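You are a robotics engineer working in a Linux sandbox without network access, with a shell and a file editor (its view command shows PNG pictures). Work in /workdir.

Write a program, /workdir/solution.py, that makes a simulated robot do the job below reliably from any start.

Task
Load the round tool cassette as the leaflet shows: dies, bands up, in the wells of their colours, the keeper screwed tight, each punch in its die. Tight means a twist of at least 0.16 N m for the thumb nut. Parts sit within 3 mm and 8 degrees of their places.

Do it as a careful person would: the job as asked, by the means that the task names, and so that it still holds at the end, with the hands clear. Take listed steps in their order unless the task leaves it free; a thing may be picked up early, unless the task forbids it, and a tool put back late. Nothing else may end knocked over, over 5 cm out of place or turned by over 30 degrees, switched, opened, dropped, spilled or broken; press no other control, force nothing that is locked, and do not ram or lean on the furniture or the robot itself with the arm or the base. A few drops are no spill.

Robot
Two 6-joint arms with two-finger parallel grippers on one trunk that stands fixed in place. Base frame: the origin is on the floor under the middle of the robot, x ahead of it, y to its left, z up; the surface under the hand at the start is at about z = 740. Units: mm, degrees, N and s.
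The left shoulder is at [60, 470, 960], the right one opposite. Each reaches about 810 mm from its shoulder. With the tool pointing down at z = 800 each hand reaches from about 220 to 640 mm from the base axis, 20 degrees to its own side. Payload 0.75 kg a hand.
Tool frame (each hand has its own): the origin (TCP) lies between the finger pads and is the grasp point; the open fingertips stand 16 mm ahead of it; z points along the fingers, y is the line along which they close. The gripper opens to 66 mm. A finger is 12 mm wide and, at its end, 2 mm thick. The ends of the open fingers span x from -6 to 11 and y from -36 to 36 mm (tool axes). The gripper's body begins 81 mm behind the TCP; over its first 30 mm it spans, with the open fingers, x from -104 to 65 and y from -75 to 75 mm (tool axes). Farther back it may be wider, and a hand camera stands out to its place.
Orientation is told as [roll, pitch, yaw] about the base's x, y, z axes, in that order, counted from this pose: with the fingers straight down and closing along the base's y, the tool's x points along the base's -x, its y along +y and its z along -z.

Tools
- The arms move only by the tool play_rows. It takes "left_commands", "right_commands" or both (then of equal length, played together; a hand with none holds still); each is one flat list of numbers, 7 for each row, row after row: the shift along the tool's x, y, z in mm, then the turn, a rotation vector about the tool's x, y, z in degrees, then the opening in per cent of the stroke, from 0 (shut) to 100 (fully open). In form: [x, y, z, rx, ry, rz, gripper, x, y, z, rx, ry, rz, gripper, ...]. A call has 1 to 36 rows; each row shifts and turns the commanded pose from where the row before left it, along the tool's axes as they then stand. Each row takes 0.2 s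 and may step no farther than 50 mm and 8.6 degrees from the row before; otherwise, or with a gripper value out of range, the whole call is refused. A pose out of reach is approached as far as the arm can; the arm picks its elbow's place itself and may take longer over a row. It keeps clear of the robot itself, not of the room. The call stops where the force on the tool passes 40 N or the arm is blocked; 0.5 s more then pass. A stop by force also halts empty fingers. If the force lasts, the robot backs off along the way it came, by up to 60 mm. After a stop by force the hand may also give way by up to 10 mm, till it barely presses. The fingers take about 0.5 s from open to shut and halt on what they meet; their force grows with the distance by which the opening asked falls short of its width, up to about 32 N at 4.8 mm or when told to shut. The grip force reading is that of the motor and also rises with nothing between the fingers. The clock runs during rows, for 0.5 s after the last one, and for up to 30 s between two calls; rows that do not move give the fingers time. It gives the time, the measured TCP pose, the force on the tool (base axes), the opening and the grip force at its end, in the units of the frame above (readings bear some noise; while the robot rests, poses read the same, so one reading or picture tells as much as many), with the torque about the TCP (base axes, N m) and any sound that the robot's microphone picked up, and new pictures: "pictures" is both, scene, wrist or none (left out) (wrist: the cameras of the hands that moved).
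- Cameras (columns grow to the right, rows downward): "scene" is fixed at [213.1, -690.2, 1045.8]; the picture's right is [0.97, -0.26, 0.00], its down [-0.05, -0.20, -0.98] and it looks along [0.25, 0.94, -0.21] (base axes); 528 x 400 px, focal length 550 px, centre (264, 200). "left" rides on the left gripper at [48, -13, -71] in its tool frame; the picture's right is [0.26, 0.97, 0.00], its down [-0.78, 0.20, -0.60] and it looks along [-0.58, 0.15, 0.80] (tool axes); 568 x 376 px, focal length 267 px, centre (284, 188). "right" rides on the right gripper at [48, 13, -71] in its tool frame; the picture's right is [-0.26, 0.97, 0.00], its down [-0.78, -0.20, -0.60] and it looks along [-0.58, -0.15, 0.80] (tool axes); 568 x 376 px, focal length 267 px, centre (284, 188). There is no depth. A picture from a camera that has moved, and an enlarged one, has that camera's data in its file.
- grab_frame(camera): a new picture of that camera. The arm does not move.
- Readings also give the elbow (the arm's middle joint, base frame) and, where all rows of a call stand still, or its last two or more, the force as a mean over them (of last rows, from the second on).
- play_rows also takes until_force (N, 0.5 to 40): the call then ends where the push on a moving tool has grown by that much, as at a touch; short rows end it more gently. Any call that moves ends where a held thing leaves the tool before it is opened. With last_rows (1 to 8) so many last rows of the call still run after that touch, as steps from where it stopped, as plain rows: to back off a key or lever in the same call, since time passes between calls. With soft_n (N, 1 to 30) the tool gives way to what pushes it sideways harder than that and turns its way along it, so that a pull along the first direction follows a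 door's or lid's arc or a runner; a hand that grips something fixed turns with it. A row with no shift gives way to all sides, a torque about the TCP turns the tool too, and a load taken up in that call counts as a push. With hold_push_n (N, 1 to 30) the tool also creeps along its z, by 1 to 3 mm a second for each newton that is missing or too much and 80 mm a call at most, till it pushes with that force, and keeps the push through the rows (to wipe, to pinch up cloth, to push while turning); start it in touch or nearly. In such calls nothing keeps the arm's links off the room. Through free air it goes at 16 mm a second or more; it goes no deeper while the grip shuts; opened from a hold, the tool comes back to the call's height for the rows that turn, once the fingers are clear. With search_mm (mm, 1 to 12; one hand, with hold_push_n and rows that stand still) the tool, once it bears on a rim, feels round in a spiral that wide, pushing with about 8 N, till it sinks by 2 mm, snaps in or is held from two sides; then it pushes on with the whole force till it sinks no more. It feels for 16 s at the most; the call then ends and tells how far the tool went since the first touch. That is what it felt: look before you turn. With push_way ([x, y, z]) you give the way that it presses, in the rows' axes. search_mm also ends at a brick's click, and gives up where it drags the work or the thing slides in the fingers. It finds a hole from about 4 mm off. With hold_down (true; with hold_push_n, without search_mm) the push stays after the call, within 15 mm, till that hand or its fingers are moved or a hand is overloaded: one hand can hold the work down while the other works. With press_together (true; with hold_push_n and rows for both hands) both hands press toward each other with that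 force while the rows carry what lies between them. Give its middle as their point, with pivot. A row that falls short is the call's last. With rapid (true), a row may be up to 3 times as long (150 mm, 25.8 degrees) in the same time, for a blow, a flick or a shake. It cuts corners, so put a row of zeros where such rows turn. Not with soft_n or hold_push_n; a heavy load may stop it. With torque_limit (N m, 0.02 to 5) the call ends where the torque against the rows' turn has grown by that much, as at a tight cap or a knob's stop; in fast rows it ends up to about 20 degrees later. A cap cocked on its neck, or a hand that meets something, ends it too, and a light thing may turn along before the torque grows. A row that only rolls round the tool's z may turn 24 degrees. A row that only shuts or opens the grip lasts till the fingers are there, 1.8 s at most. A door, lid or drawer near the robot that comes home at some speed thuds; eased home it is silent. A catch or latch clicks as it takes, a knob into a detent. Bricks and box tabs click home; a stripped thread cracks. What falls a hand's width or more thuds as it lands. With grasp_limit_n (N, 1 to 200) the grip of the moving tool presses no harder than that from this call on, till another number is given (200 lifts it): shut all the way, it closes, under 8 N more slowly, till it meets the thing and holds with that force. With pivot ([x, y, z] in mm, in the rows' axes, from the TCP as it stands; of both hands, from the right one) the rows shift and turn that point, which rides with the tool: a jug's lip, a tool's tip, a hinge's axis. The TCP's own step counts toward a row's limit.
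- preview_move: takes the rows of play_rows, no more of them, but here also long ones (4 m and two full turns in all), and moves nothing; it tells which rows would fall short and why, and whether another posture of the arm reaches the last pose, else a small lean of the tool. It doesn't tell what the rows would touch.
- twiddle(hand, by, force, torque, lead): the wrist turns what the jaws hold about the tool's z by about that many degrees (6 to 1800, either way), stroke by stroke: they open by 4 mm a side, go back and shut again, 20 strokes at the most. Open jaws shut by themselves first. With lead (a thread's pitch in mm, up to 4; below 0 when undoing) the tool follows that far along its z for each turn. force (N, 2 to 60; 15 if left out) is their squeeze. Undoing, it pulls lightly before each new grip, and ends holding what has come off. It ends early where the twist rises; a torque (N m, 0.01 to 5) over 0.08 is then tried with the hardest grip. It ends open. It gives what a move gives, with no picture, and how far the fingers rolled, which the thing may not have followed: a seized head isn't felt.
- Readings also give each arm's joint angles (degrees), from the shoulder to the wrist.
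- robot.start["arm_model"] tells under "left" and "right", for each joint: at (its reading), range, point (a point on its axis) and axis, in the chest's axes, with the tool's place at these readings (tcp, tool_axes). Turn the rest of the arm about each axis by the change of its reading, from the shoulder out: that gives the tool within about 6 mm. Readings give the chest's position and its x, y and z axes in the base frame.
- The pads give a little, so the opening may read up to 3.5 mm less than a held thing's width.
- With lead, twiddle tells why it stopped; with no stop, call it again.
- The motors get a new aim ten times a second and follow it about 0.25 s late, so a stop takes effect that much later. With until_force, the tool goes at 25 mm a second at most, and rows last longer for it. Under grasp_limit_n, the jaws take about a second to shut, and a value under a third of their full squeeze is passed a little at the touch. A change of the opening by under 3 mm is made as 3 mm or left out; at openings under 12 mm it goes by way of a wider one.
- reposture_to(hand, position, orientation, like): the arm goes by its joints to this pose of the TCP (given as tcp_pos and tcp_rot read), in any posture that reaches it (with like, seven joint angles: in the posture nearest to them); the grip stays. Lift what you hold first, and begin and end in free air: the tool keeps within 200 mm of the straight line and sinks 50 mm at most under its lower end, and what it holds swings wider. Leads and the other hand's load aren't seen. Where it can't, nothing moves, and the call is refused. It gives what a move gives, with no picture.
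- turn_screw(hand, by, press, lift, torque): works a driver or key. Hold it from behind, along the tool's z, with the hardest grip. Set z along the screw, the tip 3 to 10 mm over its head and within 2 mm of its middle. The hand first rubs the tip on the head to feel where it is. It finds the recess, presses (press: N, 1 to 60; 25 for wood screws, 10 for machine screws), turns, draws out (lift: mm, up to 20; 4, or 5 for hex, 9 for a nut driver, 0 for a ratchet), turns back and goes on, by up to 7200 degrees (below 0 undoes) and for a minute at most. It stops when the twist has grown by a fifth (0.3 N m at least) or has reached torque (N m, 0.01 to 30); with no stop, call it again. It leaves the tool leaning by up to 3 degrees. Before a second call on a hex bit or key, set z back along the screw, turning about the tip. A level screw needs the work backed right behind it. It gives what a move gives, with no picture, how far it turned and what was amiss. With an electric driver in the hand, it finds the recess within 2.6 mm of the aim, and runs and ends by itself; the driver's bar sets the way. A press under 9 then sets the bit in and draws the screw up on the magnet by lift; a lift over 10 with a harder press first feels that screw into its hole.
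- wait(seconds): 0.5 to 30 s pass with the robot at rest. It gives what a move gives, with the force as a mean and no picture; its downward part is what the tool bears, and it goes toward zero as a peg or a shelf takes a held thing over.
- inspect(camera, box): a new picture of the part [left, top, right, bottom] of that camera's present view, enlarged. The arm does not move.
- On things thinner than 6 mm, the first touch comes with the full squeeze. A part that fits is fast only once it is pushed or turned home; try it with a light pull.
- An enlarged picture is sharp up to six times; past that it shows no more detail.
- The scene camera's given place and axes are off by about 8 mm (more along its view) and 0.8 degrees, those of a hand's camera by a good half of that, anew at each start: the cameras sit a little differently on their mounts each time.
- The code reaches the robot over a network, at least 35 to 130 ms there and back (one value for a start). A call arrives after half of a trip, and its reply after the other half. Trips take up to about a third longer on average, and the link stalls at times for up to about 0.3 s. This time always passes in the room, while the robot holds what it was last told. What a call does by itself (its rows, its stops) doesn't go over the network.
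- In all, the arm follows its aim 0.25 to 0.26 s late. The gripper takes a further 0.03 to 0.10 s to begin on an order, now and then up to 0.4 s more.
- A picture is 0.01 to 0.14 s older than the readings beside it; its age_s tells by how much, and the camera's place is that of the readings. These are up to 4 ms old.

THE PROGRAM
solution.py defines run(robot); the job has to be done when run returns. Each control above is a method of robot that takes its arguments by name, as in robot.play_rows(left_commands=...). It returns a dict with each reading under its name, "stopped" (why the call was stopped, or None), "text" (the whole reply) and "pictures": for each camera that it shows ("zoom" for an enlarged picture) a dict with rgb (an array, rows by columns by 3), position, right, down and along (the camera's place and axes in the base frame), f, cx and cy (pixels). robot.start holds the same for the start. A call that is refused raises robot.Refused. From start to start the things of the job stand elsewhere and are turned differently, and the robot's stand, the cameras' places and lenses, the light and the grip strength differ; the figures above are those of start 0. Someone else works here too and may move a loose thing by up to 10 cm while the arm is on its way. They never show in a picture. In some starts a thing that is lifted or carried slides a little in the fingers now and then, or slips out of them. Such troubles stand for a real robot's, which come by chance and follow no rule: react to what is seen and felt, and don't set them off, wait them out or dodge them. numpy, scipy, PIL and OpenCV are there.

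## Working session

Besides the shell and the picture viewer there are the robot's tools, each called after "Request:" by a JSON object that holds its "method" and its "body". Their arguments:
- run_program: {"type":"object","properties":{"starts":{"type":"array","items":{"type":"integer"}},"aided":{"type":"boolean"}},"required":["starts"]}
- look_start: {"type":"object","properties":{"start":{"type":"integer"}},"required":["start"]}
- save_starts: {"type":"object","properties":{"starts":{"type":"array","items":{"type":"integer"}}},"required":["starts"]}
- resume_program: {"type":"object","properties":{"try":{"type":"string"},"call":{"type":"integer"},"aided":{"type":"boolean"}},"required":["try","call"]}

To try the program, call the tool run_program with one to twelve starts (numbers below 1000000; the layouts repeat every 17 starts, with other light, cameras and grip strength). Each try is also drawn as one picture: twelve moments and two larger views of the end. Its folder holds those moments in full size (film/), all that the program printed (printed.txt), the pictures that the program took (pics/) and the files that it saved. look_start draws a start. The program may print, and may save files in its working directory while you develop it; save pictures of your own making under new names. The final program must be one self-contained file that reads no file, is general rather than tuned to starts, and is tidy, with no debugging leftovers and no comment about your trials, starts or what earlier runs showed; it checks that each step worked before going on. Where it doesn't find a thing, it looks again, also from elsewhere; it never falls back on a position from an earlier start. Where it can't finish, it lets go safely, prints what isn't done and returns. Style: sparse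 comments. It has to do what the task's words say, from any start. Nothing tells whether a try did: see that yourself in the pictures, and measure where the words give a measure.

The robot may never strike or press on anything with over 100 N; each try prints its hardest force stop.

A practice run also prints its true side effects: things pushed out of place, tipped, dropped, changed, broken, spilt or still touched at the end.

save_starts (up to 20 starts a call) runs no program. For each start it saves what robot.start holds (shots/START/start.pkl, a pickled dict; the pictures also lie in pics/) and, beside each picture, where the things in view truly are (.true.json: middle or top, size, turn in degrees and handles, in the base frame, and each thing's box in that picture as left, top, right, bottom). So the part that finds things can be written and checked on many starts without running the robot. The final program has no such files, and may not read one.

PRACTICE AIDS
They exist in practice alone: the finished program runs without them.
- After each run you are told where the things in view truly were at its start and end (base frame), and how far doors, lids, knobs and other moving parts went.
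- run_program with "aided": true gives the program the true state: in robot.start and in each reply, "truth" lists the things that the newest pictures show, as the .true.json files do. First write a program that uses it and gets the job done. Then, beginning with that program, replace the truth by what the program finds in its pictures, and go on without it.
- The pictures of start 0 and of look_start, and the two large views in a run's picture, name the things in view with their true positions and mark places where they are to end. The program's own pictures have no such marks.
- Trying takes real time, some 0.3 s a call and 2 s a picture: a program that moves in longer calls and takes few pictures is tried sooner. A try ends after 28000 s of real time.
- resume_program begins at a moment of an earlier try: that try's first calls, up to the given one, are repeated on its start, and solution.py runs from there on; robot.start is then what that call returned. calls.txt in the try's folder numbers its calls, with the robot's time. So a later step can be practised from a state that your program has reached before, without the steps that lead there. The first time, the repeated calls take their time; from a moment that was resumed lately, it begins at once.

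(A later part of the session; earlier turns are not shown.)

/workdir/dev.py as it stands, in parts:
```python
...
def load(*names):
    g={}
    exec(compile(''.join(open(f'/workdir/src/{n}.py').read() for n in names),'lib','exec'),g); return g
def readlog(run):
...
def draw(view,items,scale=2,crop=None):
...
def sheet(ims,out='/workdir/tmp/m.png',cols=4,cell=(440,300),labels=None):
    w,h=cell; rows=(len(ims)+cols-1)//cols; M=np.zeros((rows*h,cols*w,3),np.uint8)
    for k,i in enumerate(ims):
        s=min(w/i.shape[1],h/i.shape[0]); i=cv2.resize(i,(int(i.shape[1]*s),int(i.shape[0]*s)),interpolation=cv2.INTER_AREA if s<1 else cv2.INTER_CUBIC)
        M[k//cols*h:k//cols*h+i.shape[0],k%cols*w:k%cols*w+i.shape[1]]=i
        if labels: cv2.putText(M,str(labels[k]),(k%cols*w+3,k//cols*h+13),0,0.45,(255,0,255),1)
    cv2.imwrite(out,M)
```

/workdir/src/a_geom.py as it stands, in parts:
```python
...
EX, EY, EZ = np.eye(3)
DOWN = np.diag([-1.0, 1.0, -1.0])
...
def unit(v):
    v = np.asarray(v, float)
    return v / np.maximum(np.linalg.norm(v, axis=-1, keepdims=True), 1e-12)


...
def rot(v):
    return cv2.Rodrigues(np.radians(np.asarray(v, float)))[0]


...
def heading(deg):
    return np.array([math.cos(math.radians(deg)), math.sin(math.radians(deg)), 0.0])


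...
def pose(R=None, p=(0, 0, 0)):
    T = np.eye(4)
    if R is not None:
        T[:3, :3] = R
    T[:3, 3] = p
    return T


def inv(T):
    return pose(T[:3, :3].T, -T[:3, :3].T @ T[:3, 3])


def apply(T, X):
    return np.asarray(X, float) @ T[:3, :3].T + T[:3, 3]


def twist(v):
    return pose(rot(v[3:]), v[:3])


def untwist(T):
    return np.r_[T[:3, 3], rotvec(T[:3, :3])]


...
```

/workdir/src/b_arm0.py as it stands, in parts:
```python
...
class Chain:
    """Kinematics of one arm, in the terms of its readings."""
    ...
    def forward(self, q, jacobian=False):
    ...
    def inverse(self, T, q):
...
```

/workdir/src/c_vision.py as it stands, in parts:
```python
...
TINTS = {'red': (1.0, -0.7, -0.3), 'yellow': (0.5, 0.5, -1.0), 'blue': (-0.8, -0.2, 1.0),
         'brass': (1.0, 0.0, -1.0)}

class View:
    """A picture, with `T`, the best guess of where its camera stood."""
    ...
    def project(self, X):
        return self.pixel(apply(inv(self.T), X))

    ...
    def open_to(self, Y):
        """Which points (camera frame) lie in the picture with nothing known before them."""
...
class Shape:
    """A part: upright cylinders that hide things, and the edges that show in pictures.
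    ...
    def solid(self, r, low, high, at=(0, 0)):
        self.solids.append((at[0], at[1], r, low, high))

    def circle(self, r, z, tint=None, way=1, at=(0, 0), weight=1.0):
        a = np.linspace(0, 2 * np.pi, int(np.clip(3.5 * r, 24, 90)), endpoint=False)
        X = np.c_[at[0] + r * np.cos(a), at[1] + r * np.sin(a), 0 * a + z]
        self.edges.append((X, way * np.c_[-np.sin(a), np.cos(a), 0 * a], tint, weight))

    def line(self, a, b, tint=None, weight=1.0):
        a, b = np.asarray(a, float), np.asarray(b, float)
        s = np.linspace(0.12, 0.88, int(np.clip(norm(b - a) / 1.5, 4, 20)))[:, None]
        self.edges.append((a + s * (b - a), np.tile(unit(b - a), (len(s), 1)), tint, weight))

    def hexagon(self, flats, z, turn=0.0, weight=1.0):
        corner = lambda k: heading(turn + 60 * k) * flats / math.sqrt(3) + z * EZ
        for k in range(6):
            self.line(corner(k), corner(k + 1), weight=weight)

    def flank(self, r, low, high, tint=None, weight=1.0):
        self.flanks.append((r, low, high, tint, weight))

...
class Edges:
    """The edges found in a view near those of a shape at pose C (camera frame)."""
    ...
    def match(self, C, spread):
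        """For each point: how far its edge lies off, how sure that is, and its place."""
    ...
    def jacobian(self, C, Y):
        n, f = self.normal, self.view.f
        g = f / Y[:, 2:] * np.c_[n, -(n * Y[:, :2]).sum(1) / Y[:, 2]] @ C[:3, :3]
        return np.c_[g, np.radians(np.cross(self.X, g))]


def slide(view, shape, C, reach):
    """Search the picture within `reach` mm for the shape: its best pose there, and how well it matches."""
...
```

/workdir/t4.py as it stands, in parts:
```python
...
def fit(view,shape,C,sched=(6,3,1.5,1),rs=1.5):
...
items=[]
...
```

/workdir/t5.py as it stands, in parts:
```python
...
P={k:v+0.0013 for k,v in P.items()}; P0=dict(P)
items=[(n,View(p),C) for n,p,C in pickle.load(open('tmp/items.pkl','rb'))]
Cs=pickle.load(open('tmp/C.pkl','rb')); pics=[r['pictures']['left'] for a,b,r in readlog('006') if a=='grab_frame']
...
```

View /workdir/tmp/m.png

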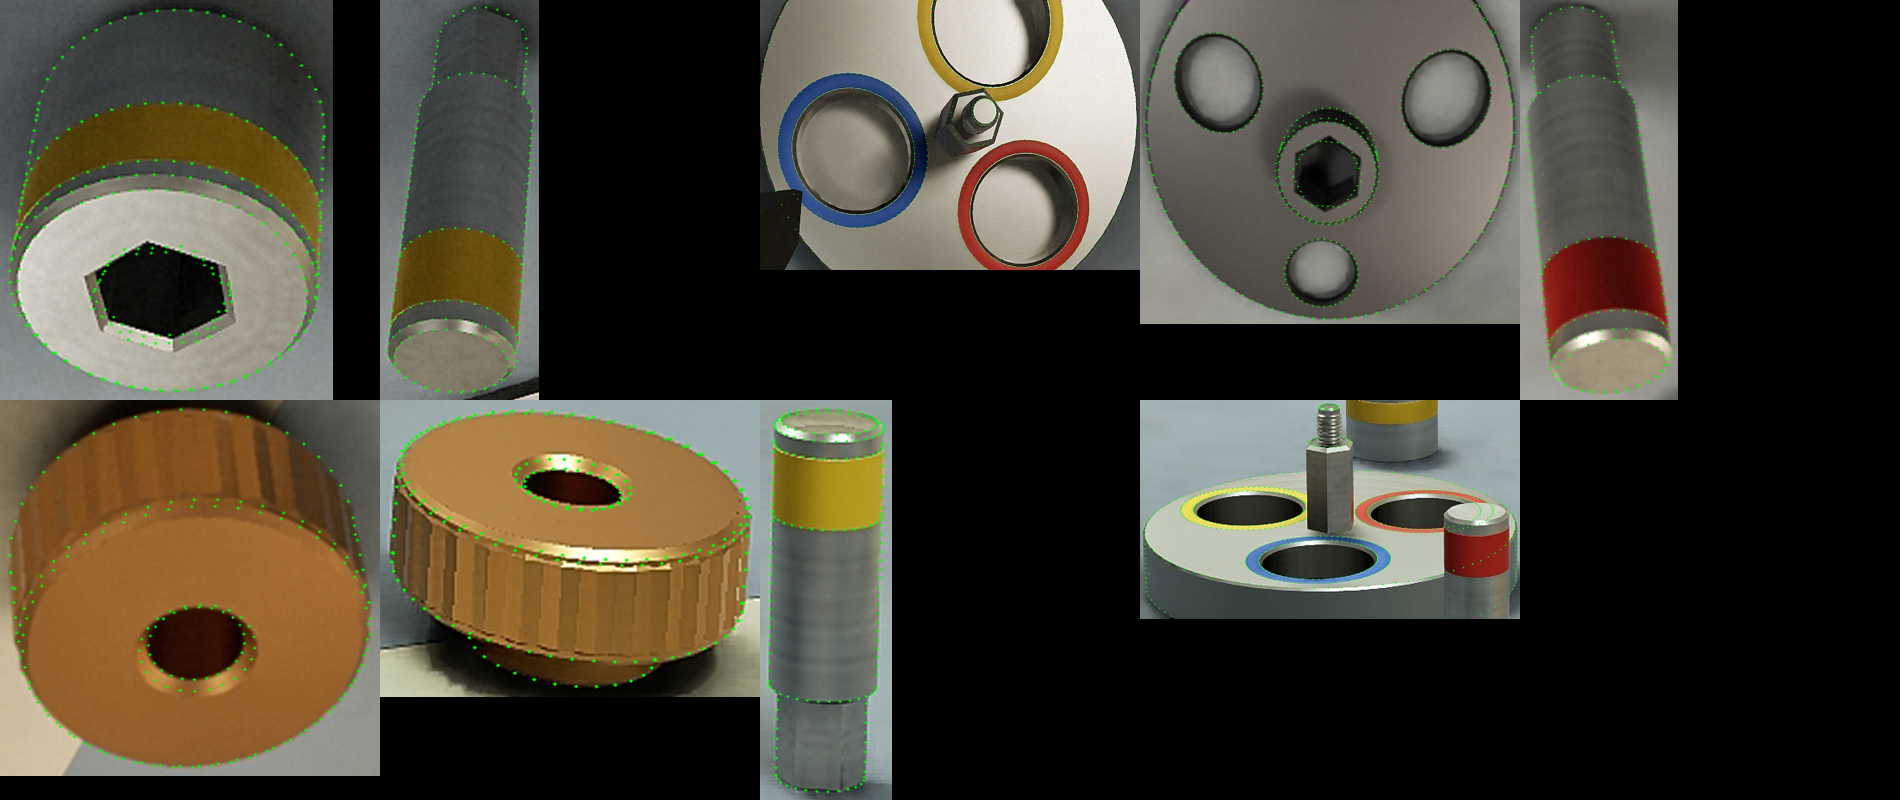

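```bash
cd /workdir; cat > src/d_parts.py <<'EOF'
# ---------------------------------------------------------------- the parts

WELLS = {'red': 90.0, 'yellow': 210.0, 'blue': 330.0}
WELL_RING, WELL_FLOOR, BASE_TOP, POST_TOP, STUD_TOP = 33.0, 4.0, 18.0, 46.0, 58.0
TIP_LENGTH = 16.0
TIP_WIDTH = {'red': 14.0, 'yellow': 14.2, 'blue': 7.0}


def base_shape():
    s = Shape()
    s.solid(59.9, 0, BASE_TOP - 0.8)
    s.solid(7.5, BASE_TOP, POST_TOP - 0.8)
    s.solid(3.7, POST_TOP, STUD_TOP - 0.8)
    for colour, angle in WELLS.items():
        at = WELL_RING * heading(angle)
        s.circle(22.4, BASE_TOP, colour, 1, at)
        s.circle(18.43, BASE_TOP, colour, -1, at)
    s.circle(59.2, BASE_TOP, weight=0.5)
    s.circle(3.0, STUD_TOP, weight=0.5)
    return s


def die_shape(colour):
    s = Shape()
    s.solid(17.0, 1.0, 25.0)
    s.circle(17.05, 15.0, colour, 1)
    s.circle(17.05, 23.1, colour, -1)
    s.circle(16.0, 26.0)
    s.circle(17.0, 25.0, weight=0.5)
    s.circle(17.0, 1.0, weight=0.5)
    if colour == 'yellow':
        s.hexagon(15.4, 26.0)
    else:
        s.circle(TIP_WIDTH[colour] / 2 + 1.22, 26.0)
    s.flank(17.05, 15.0, 23.0, colour)
    s.flank(17.0, 1.0, 15.0, weight=0.5)
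    return s


def punch_shape(colour):
    s = Shape()
    r = TIP_WIDTH[colour] / 2
    s.solid(9.0, TIP_LENGTH + 0.4, 61.0)
    s.solid(r, 0.3, TIP_LENGTH + 0.4)
    s.circle(9.05, 46.0, colour, 1)
    s.circle(9.05, 58.1, colour, -1)
    s.circle(8.0, 62.0)
    s.circle(9.0, 61.0, weight=0.5)
    s.circle(9.0, TIP_LENGTH + 0.4)
    s.flank(9.05, 46.0, 58.0, colour)
    s.flank(9.0, TIP_LENGTH, 46.0)
    if colour != 'yellow':
        s.circle(r, 0.3)
        s.flank(r, 0.5, TIP_LENGTH)
    return s


def keeper_shape():
    s = Shape()
    s.solid(49.0, 0.5, 4.3)
    s.solid(13.0, 4.3, 16.3)
    s.circle(48.4, 5.0, weight=0.5)
    s.circle(49.0, 4.3)
    s.circle(49.0, 0.5, weight=0.5)
    for angle in WELLS.values():
        s.circle(11.1, 5.0, at=WELL_RING * heading(angle))
    s.circle(12.3, 17.0)
    s.circle(13.0, 5.0, weight=0.5)
    s.hexagon(15.8, 17.0)
    s.flank(13.0, 5.0, 16.0)
    return s


def nut_shape():
    s = Shape()
    s.solid(14.8, 6.2, 15.0)
    s.solid(8.0, 0.0, 6.2)
    s.circle(14.8, 15.0)
    s.circle(14.8, 6.2, 'brass')
    s.circle(13.8, 16.0, weight=0.5)
    s.circle(5.1, 16.0)
    s.circle(4.1, 15.0)
    s.flank(14.9, 6.2, 15.0, 'brass')
    return s


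EOF
cat > t6.py <<'EOF'
from dev import *
globals().update(load('a_geom','b_arm0','c_vision','d_parts'))
exec(open('t4.py').read().split("S={")[0].split("\n",2)[2])
from scipy.optimize import least_squares
log=readlog('006'); st=log[0][2]
chest=pose(np.array(st['chest axes']).T,st['chest position']); ch=Chain(st['arm_model']['left'],chest)
B=pose(rot(EZ*-79),[383,162,740]); S=base_shape(); D=[]
for n,kw,r in log:
    if 'left_tcp_pos' in r: last=r
    if n=='grab_frame':
        v=View(r['pictures']['left']); C=inv(v.T)@B; C,sc=slide(v,S,C,25); C,E=fit(v,S,C,(4,2,1,1),rs=5); off,w,_=E.match(C,1)
        read=pose(Rotation.from_euler('xyz',last['left_tcp_rot'],degrees=True).as_matrix()@DOWN,last['left_tcp_pos'])
        D.append([v.T,C,np.delete(last['left_joint angles'],2),read,np.sqrt((w*off**2).sum()/w.sum())])
M=np.array([untwist(inv(d[3])@d[0]) for d in D]); print('mount',M.mean(0),M.std(0)); M0=twist(M.mean(0)); print('rms',np.array([d[4] for d in D]))
for d in D: d[2]=ch.inverse(d[0]@inv(M0),d[2])
def grav(q):
    T,J,P=ch.forward(q,True); A=J[3:].T; c=[(P[1]+P[2])/2,(P[2]+P[4])/2,P[4]+0.4*(T[:3,3]-P[4])]; m=[.8,.8,.9]
    return np.array([sum(mm*9.8e-3*np.cross(cc-P[j],-EZ)@A[j] for k,(cc,mm) in enumerate(zip(c,m)) if j<=[1,3,5][k]) for j in range(6)])
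def res(x,mode):
    out=[]
    for Tc,C,q,_,_ in D:
        qq=q+x[:6]
        if 'g' in mode: qq=qq+x[18:24]*grav(q)
        if 'k' in mode: qq=qq+x[24:30]*(q-D[0][2])/50
        cam=ch.forward(qq)@M0@twist(x[6:12]); e=untwist(inv(B@twist(x[12:18]))@cam@C); out.append(e)
    return np.array(out)
pr=np.r_[[3]*6,[4]*3,[.5]*3,[.4]*3,.01,.01,.4,[2]*6,[1]*6]
for mode in ('','g','gk'):
    r=least_squares(lambda x:np.r_[(res(x,mode)/[.3,.3,.3,.15,.15,.15]).ravel(),x/pr],np.zeros(30)); print(mode,r.x); R=res(r.x,mode); print(R.std(0))
    if mode=='g': print(R)
EOF
python3 t6.py
```

```text
mount [ 47.52 -11.83 -71.99 -31.17 -23.99  72.41] [0.88 0.72 0.31 0.04 0.04 0.03]
rms [0.19 0.19 0.19 0.16 0.23 0.22 0.32 0.18 0.2  0.24 0.23 0.2  0.19 0.2  0.2  0.19 0.22 0.2  0.21]
 [ 1.53  0.22  0.14 -2.95 -1.11  1.8  -2.45 -0.08 -3.22 -0.14  0.1   0.06  0.3   0.29  0.15 -0.   -0.   -0.41  0.    0.    0.    0.    0.    0.    0.    0.    0.    0.    0.    0.  ]
[0.13 0.15 0.14 0.1  0.09 0.04]
g [ 1.54 -0.01  0.23 -2.95 -1.05  1.8  -2.43 -0.56 -2.64 -0.17  0.1   0.05  0.11  0.15 -0.   -0.   -0.   -0.42 -0.    0.02 -0.02  0.45  0.25  0.01  0.    0.    0.    0.    0.    0.  ]
[0.11 0.15 0.14 0.09 0.07 0.05]
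[[ 0.    0.08 -0.01  0.05 -0.12 -0.02]
 [-0.03 -0.03  0.17 -0.14  0.14 -0.02]
 [-0.09  0.19  0.08  0.09  0.03 -0.03]
 [ 0.14  0.04  0.05  0.06 -0.17  0.01]
 [-0.02  0.05  0.2  -0.08 -0.01 -0.02]
 [-0.16 -0.16  0.28 -0.06 -0.07 -0.02]
 [-0.12  0.11 -0.04 -0.04 -0.07  0.17]
 [-0.17  0.15 -0.09 -0.01  0.   -0.04]
 [ 0.09 -0.11  0.01 -0.16  0.02  0.05]
 [ 0.07 -0.36 -0.29 -0.3  -0.06 -0.1 ]
 [ 0.05  0.27 -0.05 -0.05 -0.03  0.05]
 [-0.11  0.02 -0.29 -0.02  0.1  -0.04]
 [ 0.05  0.02 -0.08  0.04  0.03 -0.01]
 [-0.12 -0.14 -0.1  -0.01  0.02 -0.01]
 [-0.06  0.18 -0.05  0.03 -0.03  0.  ]
 [ 0.11  0.07  0.06 -0.01  0.07  0.01]
 [ 0.2  -0.1   0.1   0.07 -0.1  -0.01]
 [ 0.21 -0.09  0.07 -0.03 -0.03 -0.01]
 [ 0.02 -0.11 -0.01  0.01 -0.04 -0.02]]
gk [ 1.54 -0.53  0.42 -2.94 -0.93  1.81 -2.44 -1.11 -1.86 -0.17  0.1   0.05 -0.05  0.03 -0.03 -0.   -0.   -0.41  0.    0.07 -0.07  1.33  0.59  0.01  0.26 -0.12  0.08  0.4   0.13 -0.  ]
[0.13 0.12 0.11 0.09 0.07 0.03]
```

```bash
cd /workdir; cat >> t6.py <<'EOF'
print(M[:13])
for i in range(6):
    s=pickle.load(open(f'shots/{i}/start.pkl','rb'))
    for side in ('left','right'):
        read=pose(Rotation.from_euler('xyz',s[side+'_tcp_rot'],degrees=True).as_matrix()@DOWN,s[side+'_tcp_pos'])
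        print(i,side,untwist(inv(read)@View(s['pictures'][side]).T))
EOF
python3 t6.py | tail -25; python3 -c "
from dev import *
log=readlog('007'); P=[list(r['pictures'].values())[0] for a,b,r in log[1:19] if a in('inspect','grab_frame')]
ims=[(255*(p['rgb'][...,::-1]/255.)**0.55).astype(np.uint8) for p in P]
sheet([ims[i] for i in (0,1,3,5,6,7,9,11)],cols=4,cell=(480,320))"
```

```text
[[ 47.36 -11.32 -71.95 -31.16 -24.01  72.43]
 [ 48.17 -11.59 -72.16 -31.18 -23.92  72.44]
 [ 49.46 -12.08 -72.12 -31.12 -23.96  72.47]
 [ 49.49 -13.23 -72.06 -31.16 -23.96  72.42]
 [ 46.57 -13.61 -72.37 -31.12 -23.96  72.36]
 [ 46.84 -11.21 -71.73 -31.16 -24.    72.46]
 [ 46.81 -11.35 -71.33 -31.19 -24.03  72.42]
 [ 47.89 -11.24 -72.24 -31.11 -23.99  72.36]
 [ 46.24 -13.   -71.44 -31.12 -24.03  72.41]
 [ 48.62 -12.14 -72.58 -31.2  -23.89  72.44]
 [ 46.38 -12.33 -71.46 -31.17 -23.99  72.4 ]
 [ 47.83 -11.2  -72.13 -31.16 -23.94  72.44]
 [ 47.37 -11.46 -71.98 -31.19 -24.05  72.39]]
0 left [ 46.48 -12.17 -71.97 -31.17 -24.04  72.44]
0 right [ 48.12  12.16 -71.11 -25.72 -33.44 100.72]
1 left [ 46.65 -13.47 -71.94 -31.17 -23.94  72.42]
1 right [ 48.55  12.38 -71.14 -25.73 -33.25 100.73]
2 left [ 48.65 -11.75 -71.72 -31.18 -24.09  72.44]
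2 right [ 47.6   12.54 -71.12 -25.72 -33.38 100.78]
3 left [ 47.1  -13.41 -71.66 -31.08 -24.07  72.48]
3 right [ 48.6   12.48 -71.17 -25.62 -33.51 100.87]
4 left [ 48.16 -13.9  -72.1  -31.13 -24.05  72.46]
4 right [ 48.37  13.11 -71.23 -25.66 -33.4  100.76]
5 left [ 47.86 -13.7  -72.   -31.14 -24.12  72.33]
5 right [ 48.5   13.07 -70.9  -25.65 -33.51 100.7 ]
```

View /workdir/tmp/m.png

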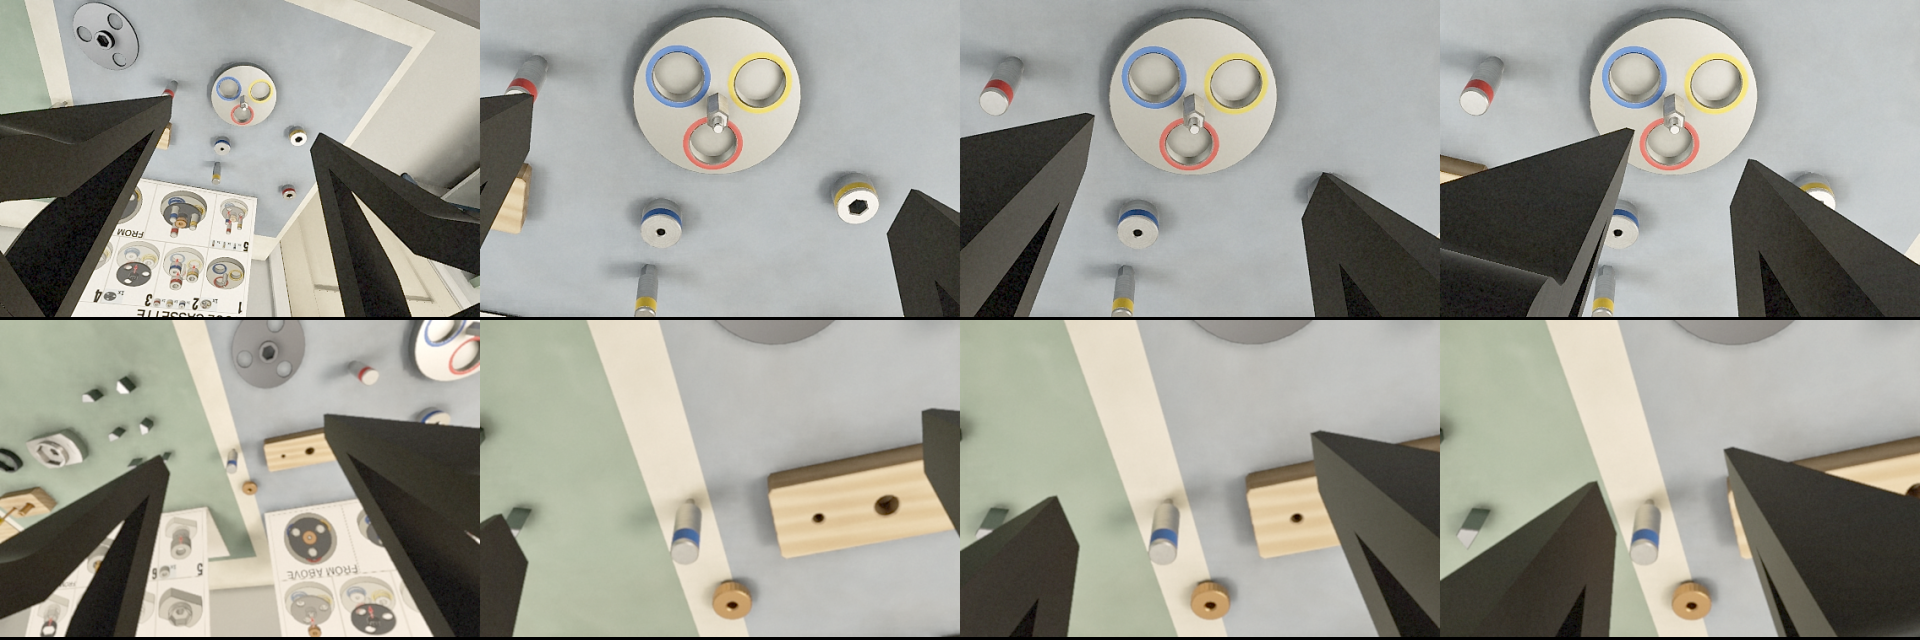

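```bash
cd /workdir; cat > t7.py <<'EOF'
exec(open('t6.py').read().split("for mode in")[0].replace("print(","(lambda *a:0)("))
r=least_squares(lambda x:np.r_[(res(x,'')/[.3,.3,.3,.15,.15,.15]).ravel(),x/pr],np.zeros(30)); x=r.x
# scene camera correction from several parts
it=[(n,View(p),C) for n,p,C in pickle.load(open('tmp/items.pkl','rb'))][-8:]
T={t['name']:t for t in st['truth']}
X=np.array([T[n]['centre'] for n,v,C in it]); U=np.array([(lambda Y:Y[:2]/Y[2])(apply(C,[0,0,T[n]['centre'][2]-740])) for n,v,C in it]); T0=it[0][1].T
rs=least_squares(lambda e:np.r_[((lambda Y:Y[:,:2]/Y[:,2:])(apply(inv(T0@twist(e)),X))-U).ravel()*800/0.4,e/[8,8,12,.8,.8,.8]],np.zeros(6)); Ts=T0@twist(rs.x); print(rs.x,rs.fun[:16]*.4)
Z=[]
for n,kw,r in log:
    if 'left_tcp_pos' in r: last=r
    if n=='inspect':
        read=pose(Rotation.from_euler('xyz',last['left_tcp_rot'],degrees=True).as_matrix()@DOWN,last['left_tcp_pos'])
        q=ch.inverse(read,np.delete(last['left_joint angles'],2)); Z.append((View(r['pictures']['zoom']),ch.forward(q+x[:6])))
ims=[]
for k,axis,off in ((0,1,0),(2,0,-33)):
    v,Tt=Z[k]; v.T=Ts; s=4
    a,z=np.meshgrid(np.arange(-110,110,1/s),np.arange(-150,25,1/s)); Pt=np.zeros(a.shape+(3,)); Pt[...,axis]=a; Pt[...,2]=z; Pt[...,1-axis]=off
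    uv=v.project(apply(Tt,Pt)); im=cv2.remap(v.rgb,(uv-.5).astype(np.float32),None,cv2.INTER_CUBIC); im=(255*(np.clip(im,0,255)[...,::-1]/255)**.5).astype(np.uint8).copy()
    for t in range(-110,110,10): cv2.line(im,((t+110)*s,0),((t+110)*s,im.shape[0]),(0,0,255) if t==0 else (0,200,0) if t%50==0 else (200,150,0),1)
    for t in range(-150,25,10): cv2.line(im,(0,(t+150)*s),(im.shape[1],(t+150)*s),(0,0,255) if t==0 else (0,200,0) if t%50==0 else (200,150,0),1)
    ims.append(im); print(apply(inv(Tt),Ts[:3,3]))
cv2.imwrite('tmp/m.png',np.hstack(ims))
EOF
python3 t7.py
```

```text
[-7.15 -1.78 -4.96  0.41  0.11 -0.01] [-0.45 -0.05  0.06  0.03  0.49 -0.13  0.31 -0.04 -0.2   0.26 -0.14 -0.   -0.23  0.1   0.15 -0.18]
[-702.96   18.34 -228.22]
[ -25.53 -701.44 -233.91]
```

View /workdir/tmp/m.png

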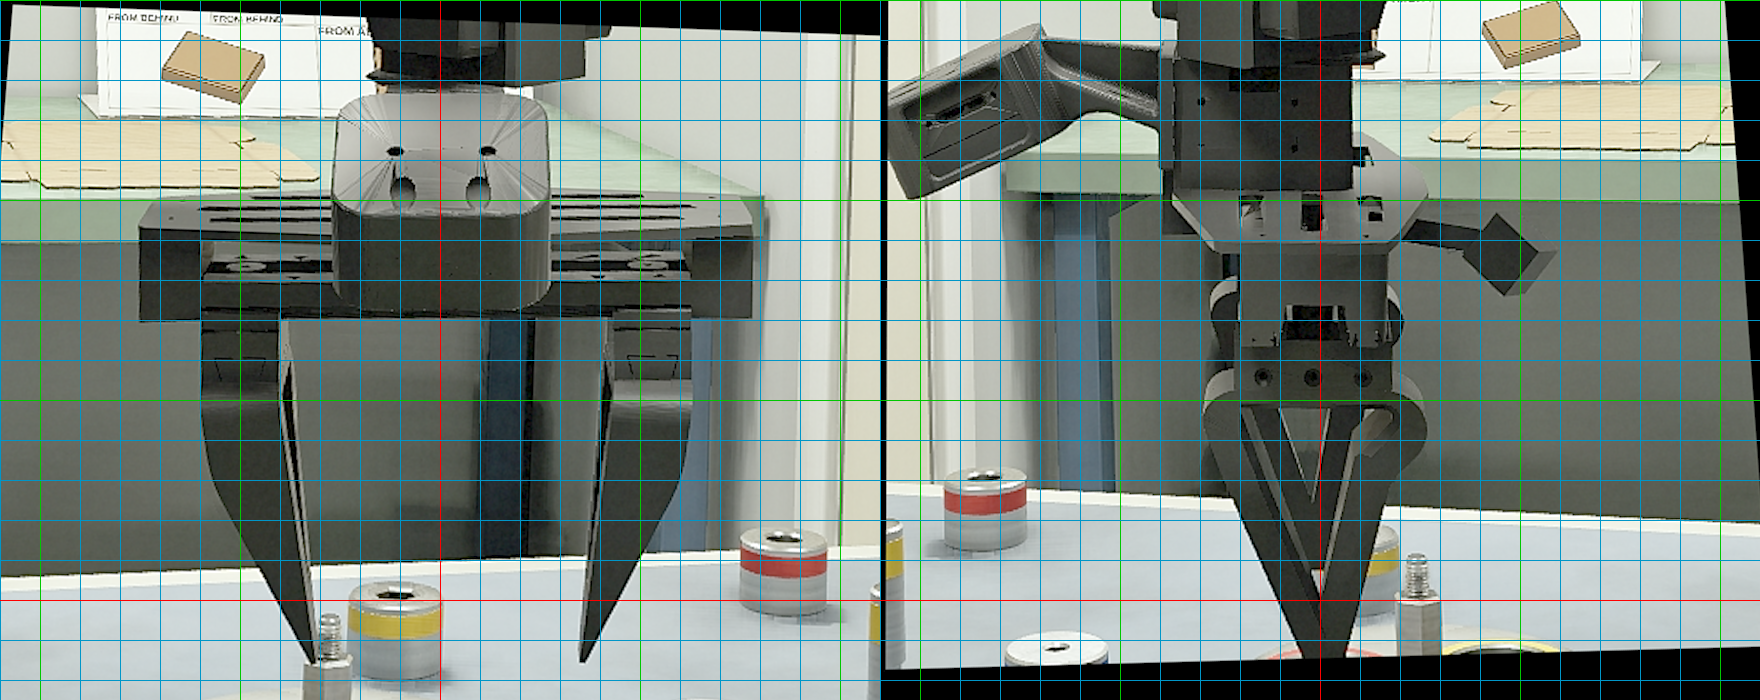

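```bash
cd /workdir; sed -i "s/'brass': (1.0, 0.0, -1.0)}/'brass': (1.0, 0.0, -1.0), 'dark': (-0.33, -0.33, -0.33)}/" src/c_vision.py; cat > t8.py <<'EOF'
from dev import *
globals().update(load('a_geom','b_arm0','c_vision','d_parts'))
def rd(s,side): return pose(Rotation.from_euler('xyz',s[side+'_tcp_rot'],degrees=True).as_matrix()@DOWN,s[side+'_tcp_pos'])
# nominal mounts
for side,run in (('left','006'),('right','007')):
    A=[];b=[];Rs=[]
    for n,kw,r in readlog(run):
        if side+'_tcp_pos' in r: last=r
        if n in('grab_frame','inspect') and kw['camera']==side:
            c=View(list(r['pictures'].values())[0]).T; t=rd(last,side); A.append(np.c_[t[:3,:3],np.eye(3)]); b.append(c[:3,3]-t[:3,3])
    x=np.linalg.lstsq(np.vstack(A),np.concatenate(b),rcond=None)[0]; print(side,x)
M={}
starts=[pickle.load(open(f'shots/{i}/start.pkl','rb')) for i in range(17)]
for side in ('left','right'):
    m=np.array([untwist(inv(rd(s,side))@View(s['pictures'][side]).T) for s in starts]); print(side,m.mean(0).round(3).tolist(),m.std(0)); M[side]=twist(m.mean(0))
def mk(P,gap):
    s=Shape(); A,B,C,D=P[0:3],P[3:6],np.r_[P[6:8],-8],np.r_[P[8:10],-22]; A2=A+[0,P[10],0]
    for sg in (1,-1):
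        f=lambda p:np.array([p[0],sg*(p[1]+gap/2),p[2]])
        for a,b,n in ((C,A2,14),(A2,A,3),(A,B,8),(B,D,14)):
            a,b=(f(a),f(b)) if sg>0 else (f(b),f(a)); t=np.linspace(.15,.85,n)[:,None]
            s.edges.append((a+t*(b-a),np.tile(unit(b-a),(n,1)),'dark',1.))
    return s
P=np.array([6,0,15.5,-4,0,15.5,14,12,-20,3,2.]); P0=P.copy()
groups=[(side,[(View(s['pictures'][side]),s[side+'_finger_gap'])]) for s in starts[1:] for side in ('left','right')]
log=readlog('007')
for side in ('left','right'):
    g=[]
    for n,kw,r in log[:19]:
        if 'left_tcp_pos' in r: last=r
        if n in('grab_frame','inspect') and kw['camera']==side: g.append((View(list(r['pictures'].values())[0]),last[side+'_finger_gap']))
    groups.append((side,g))
Cs=[inv(M[side]) for side,g in groups]
Pm=np.diag([1/2.5**2]*3+[1/.35**2]*3)
for sp in (10,8,6,5,4,3,3,2,2,1.5,1,1,1,1):
    H=np.eye(11)/3**2; b=(P0-P)/3**2
    for k,(side,g) in enumerate(groups):
        for it in range(3):
            A=Pm.copy(); a=-Pm@untwist(M[side]@Cs[k]); rows=[]
            for v,gap in g:
                s=mk(P,gap); z=v.f/267.2; E=Edges(v,s,Cs[k],2.5*sp*z**.5); off,w,Y=E.match(Cs[k],sp*z**.5); J=E.jacobian(Cs[k],Y); w=w/sp**2/z/2; A+=(J.T*w)@J; a+=J.T@(w*off); rows.append((v,gap,off,w,J))
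            if it<2: Cs[k]=Cs[k]@twist(np.linalg.solve(A,a))
        Bm=np.zeros((11,6))
        for v,gap,off,w,J in rows:
            X=lambda P:np.vstack([e[0] for e in mk(P,gap).edges]); seen=v.open_to(apply(Cs[k],X(P)))
            D=np.array([((X(P+1e-4*e)-X(P))[seen]/1e-4*J[:,:3]).sum(1) for e in np.eye(11)]).T
            H+=(D.T*w)@D; b+=D.T@(w*off); Bm+=(D.T*w)@J
        H-=Bm@np.linalg.solve(A,Bm.T); b-=Bm@np.linalg.solve(A,a)
    P=P+np.linalg.solve(H,b)
print(P,np.sqrt(np.diag(np.linalg.inv(H))))
E=np.array([untwist(inv(M[side])@inv(C)) for (side,g),C in zip(groups,Cs)]); print(E[-2:]); print(E[0::2].mean(0),E[1::2].mean(0),E.std(0))
for (side,g),C in list(zip(groups,Cs))[-2:]:
    for v,gap in g:
        e=Edges(v,mk(P,gap),C,4); off,w,_=e.match(C,1.5); print(side,gap,w.mean().round(2),np.sqrt((w*off**2).sum()/w.sum()).round(2),end='; ')
sel=[(groups[-2][1][i],Cs[-2]) for i in (1,3,5)]+[(groups[-1][1][i],Cs[-1]) for i in (3,)]+[(groups[k][1][0],Cs[k]) for k in (0,1,4,7)]
sheet([draw(v,[(mk(P,gap),C)],2,10) for (v,gap),C in sel],cols=4,cell=(470,280))
EOF
python3 t8.py
```

```text
left [ 47.98 -12.73 -70.87   1.41   0.45   1.19]
right [ 47.86  12.38 -71.25  -0.43  -0.39  -0.12]
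left [48.139, -12.457, -71.849, -31.148, -23.981, 72.442] [0.98 0.9  0.14 0.04 0.08 0.05]
right [48.004, 12.619, -71.088, -25.68, -33.365, 100.783] [0.39 0.33 0.16 0.05 0.1  0.05]
[  8.61   0.03  14.04  -1.09  -0.13  13.68  12.96  11.58 -13.89   3.44   1.59] [0.43 0.08 0.48 0.43 0.07 0.47 0.44 0.43 0.5  0.13 0.14]
[[-2.52  0.55 -4.42 -0.17  0.11 -0.14]
 [-0.38 -1.02  4.47 -0.14 -0.35  0.02]]
[-0.84  0.43  0.68  0.01  0.08 -0.23] [ 0.96 -0.47 -0.48  0.04 -0.06  0.28] [2.8  2.67 5.02 0.07 0.1  0.31]
left 66.0 0.87 0.11; left 66.0 0.87 0.24; left 40.0 0.87 0.25; left 40.0 0.87 0.24; left 20.0 0.87 0.23; left 20.0 0.86 0.29; right 66.0 0.86 0.28; right 66.0 0.85 0.45; right 40.0 0.84 0.48; right 40.0 0.84 0.36; right 20.0 0.85 0.5; right 20.0 0.84 0.37; 
```

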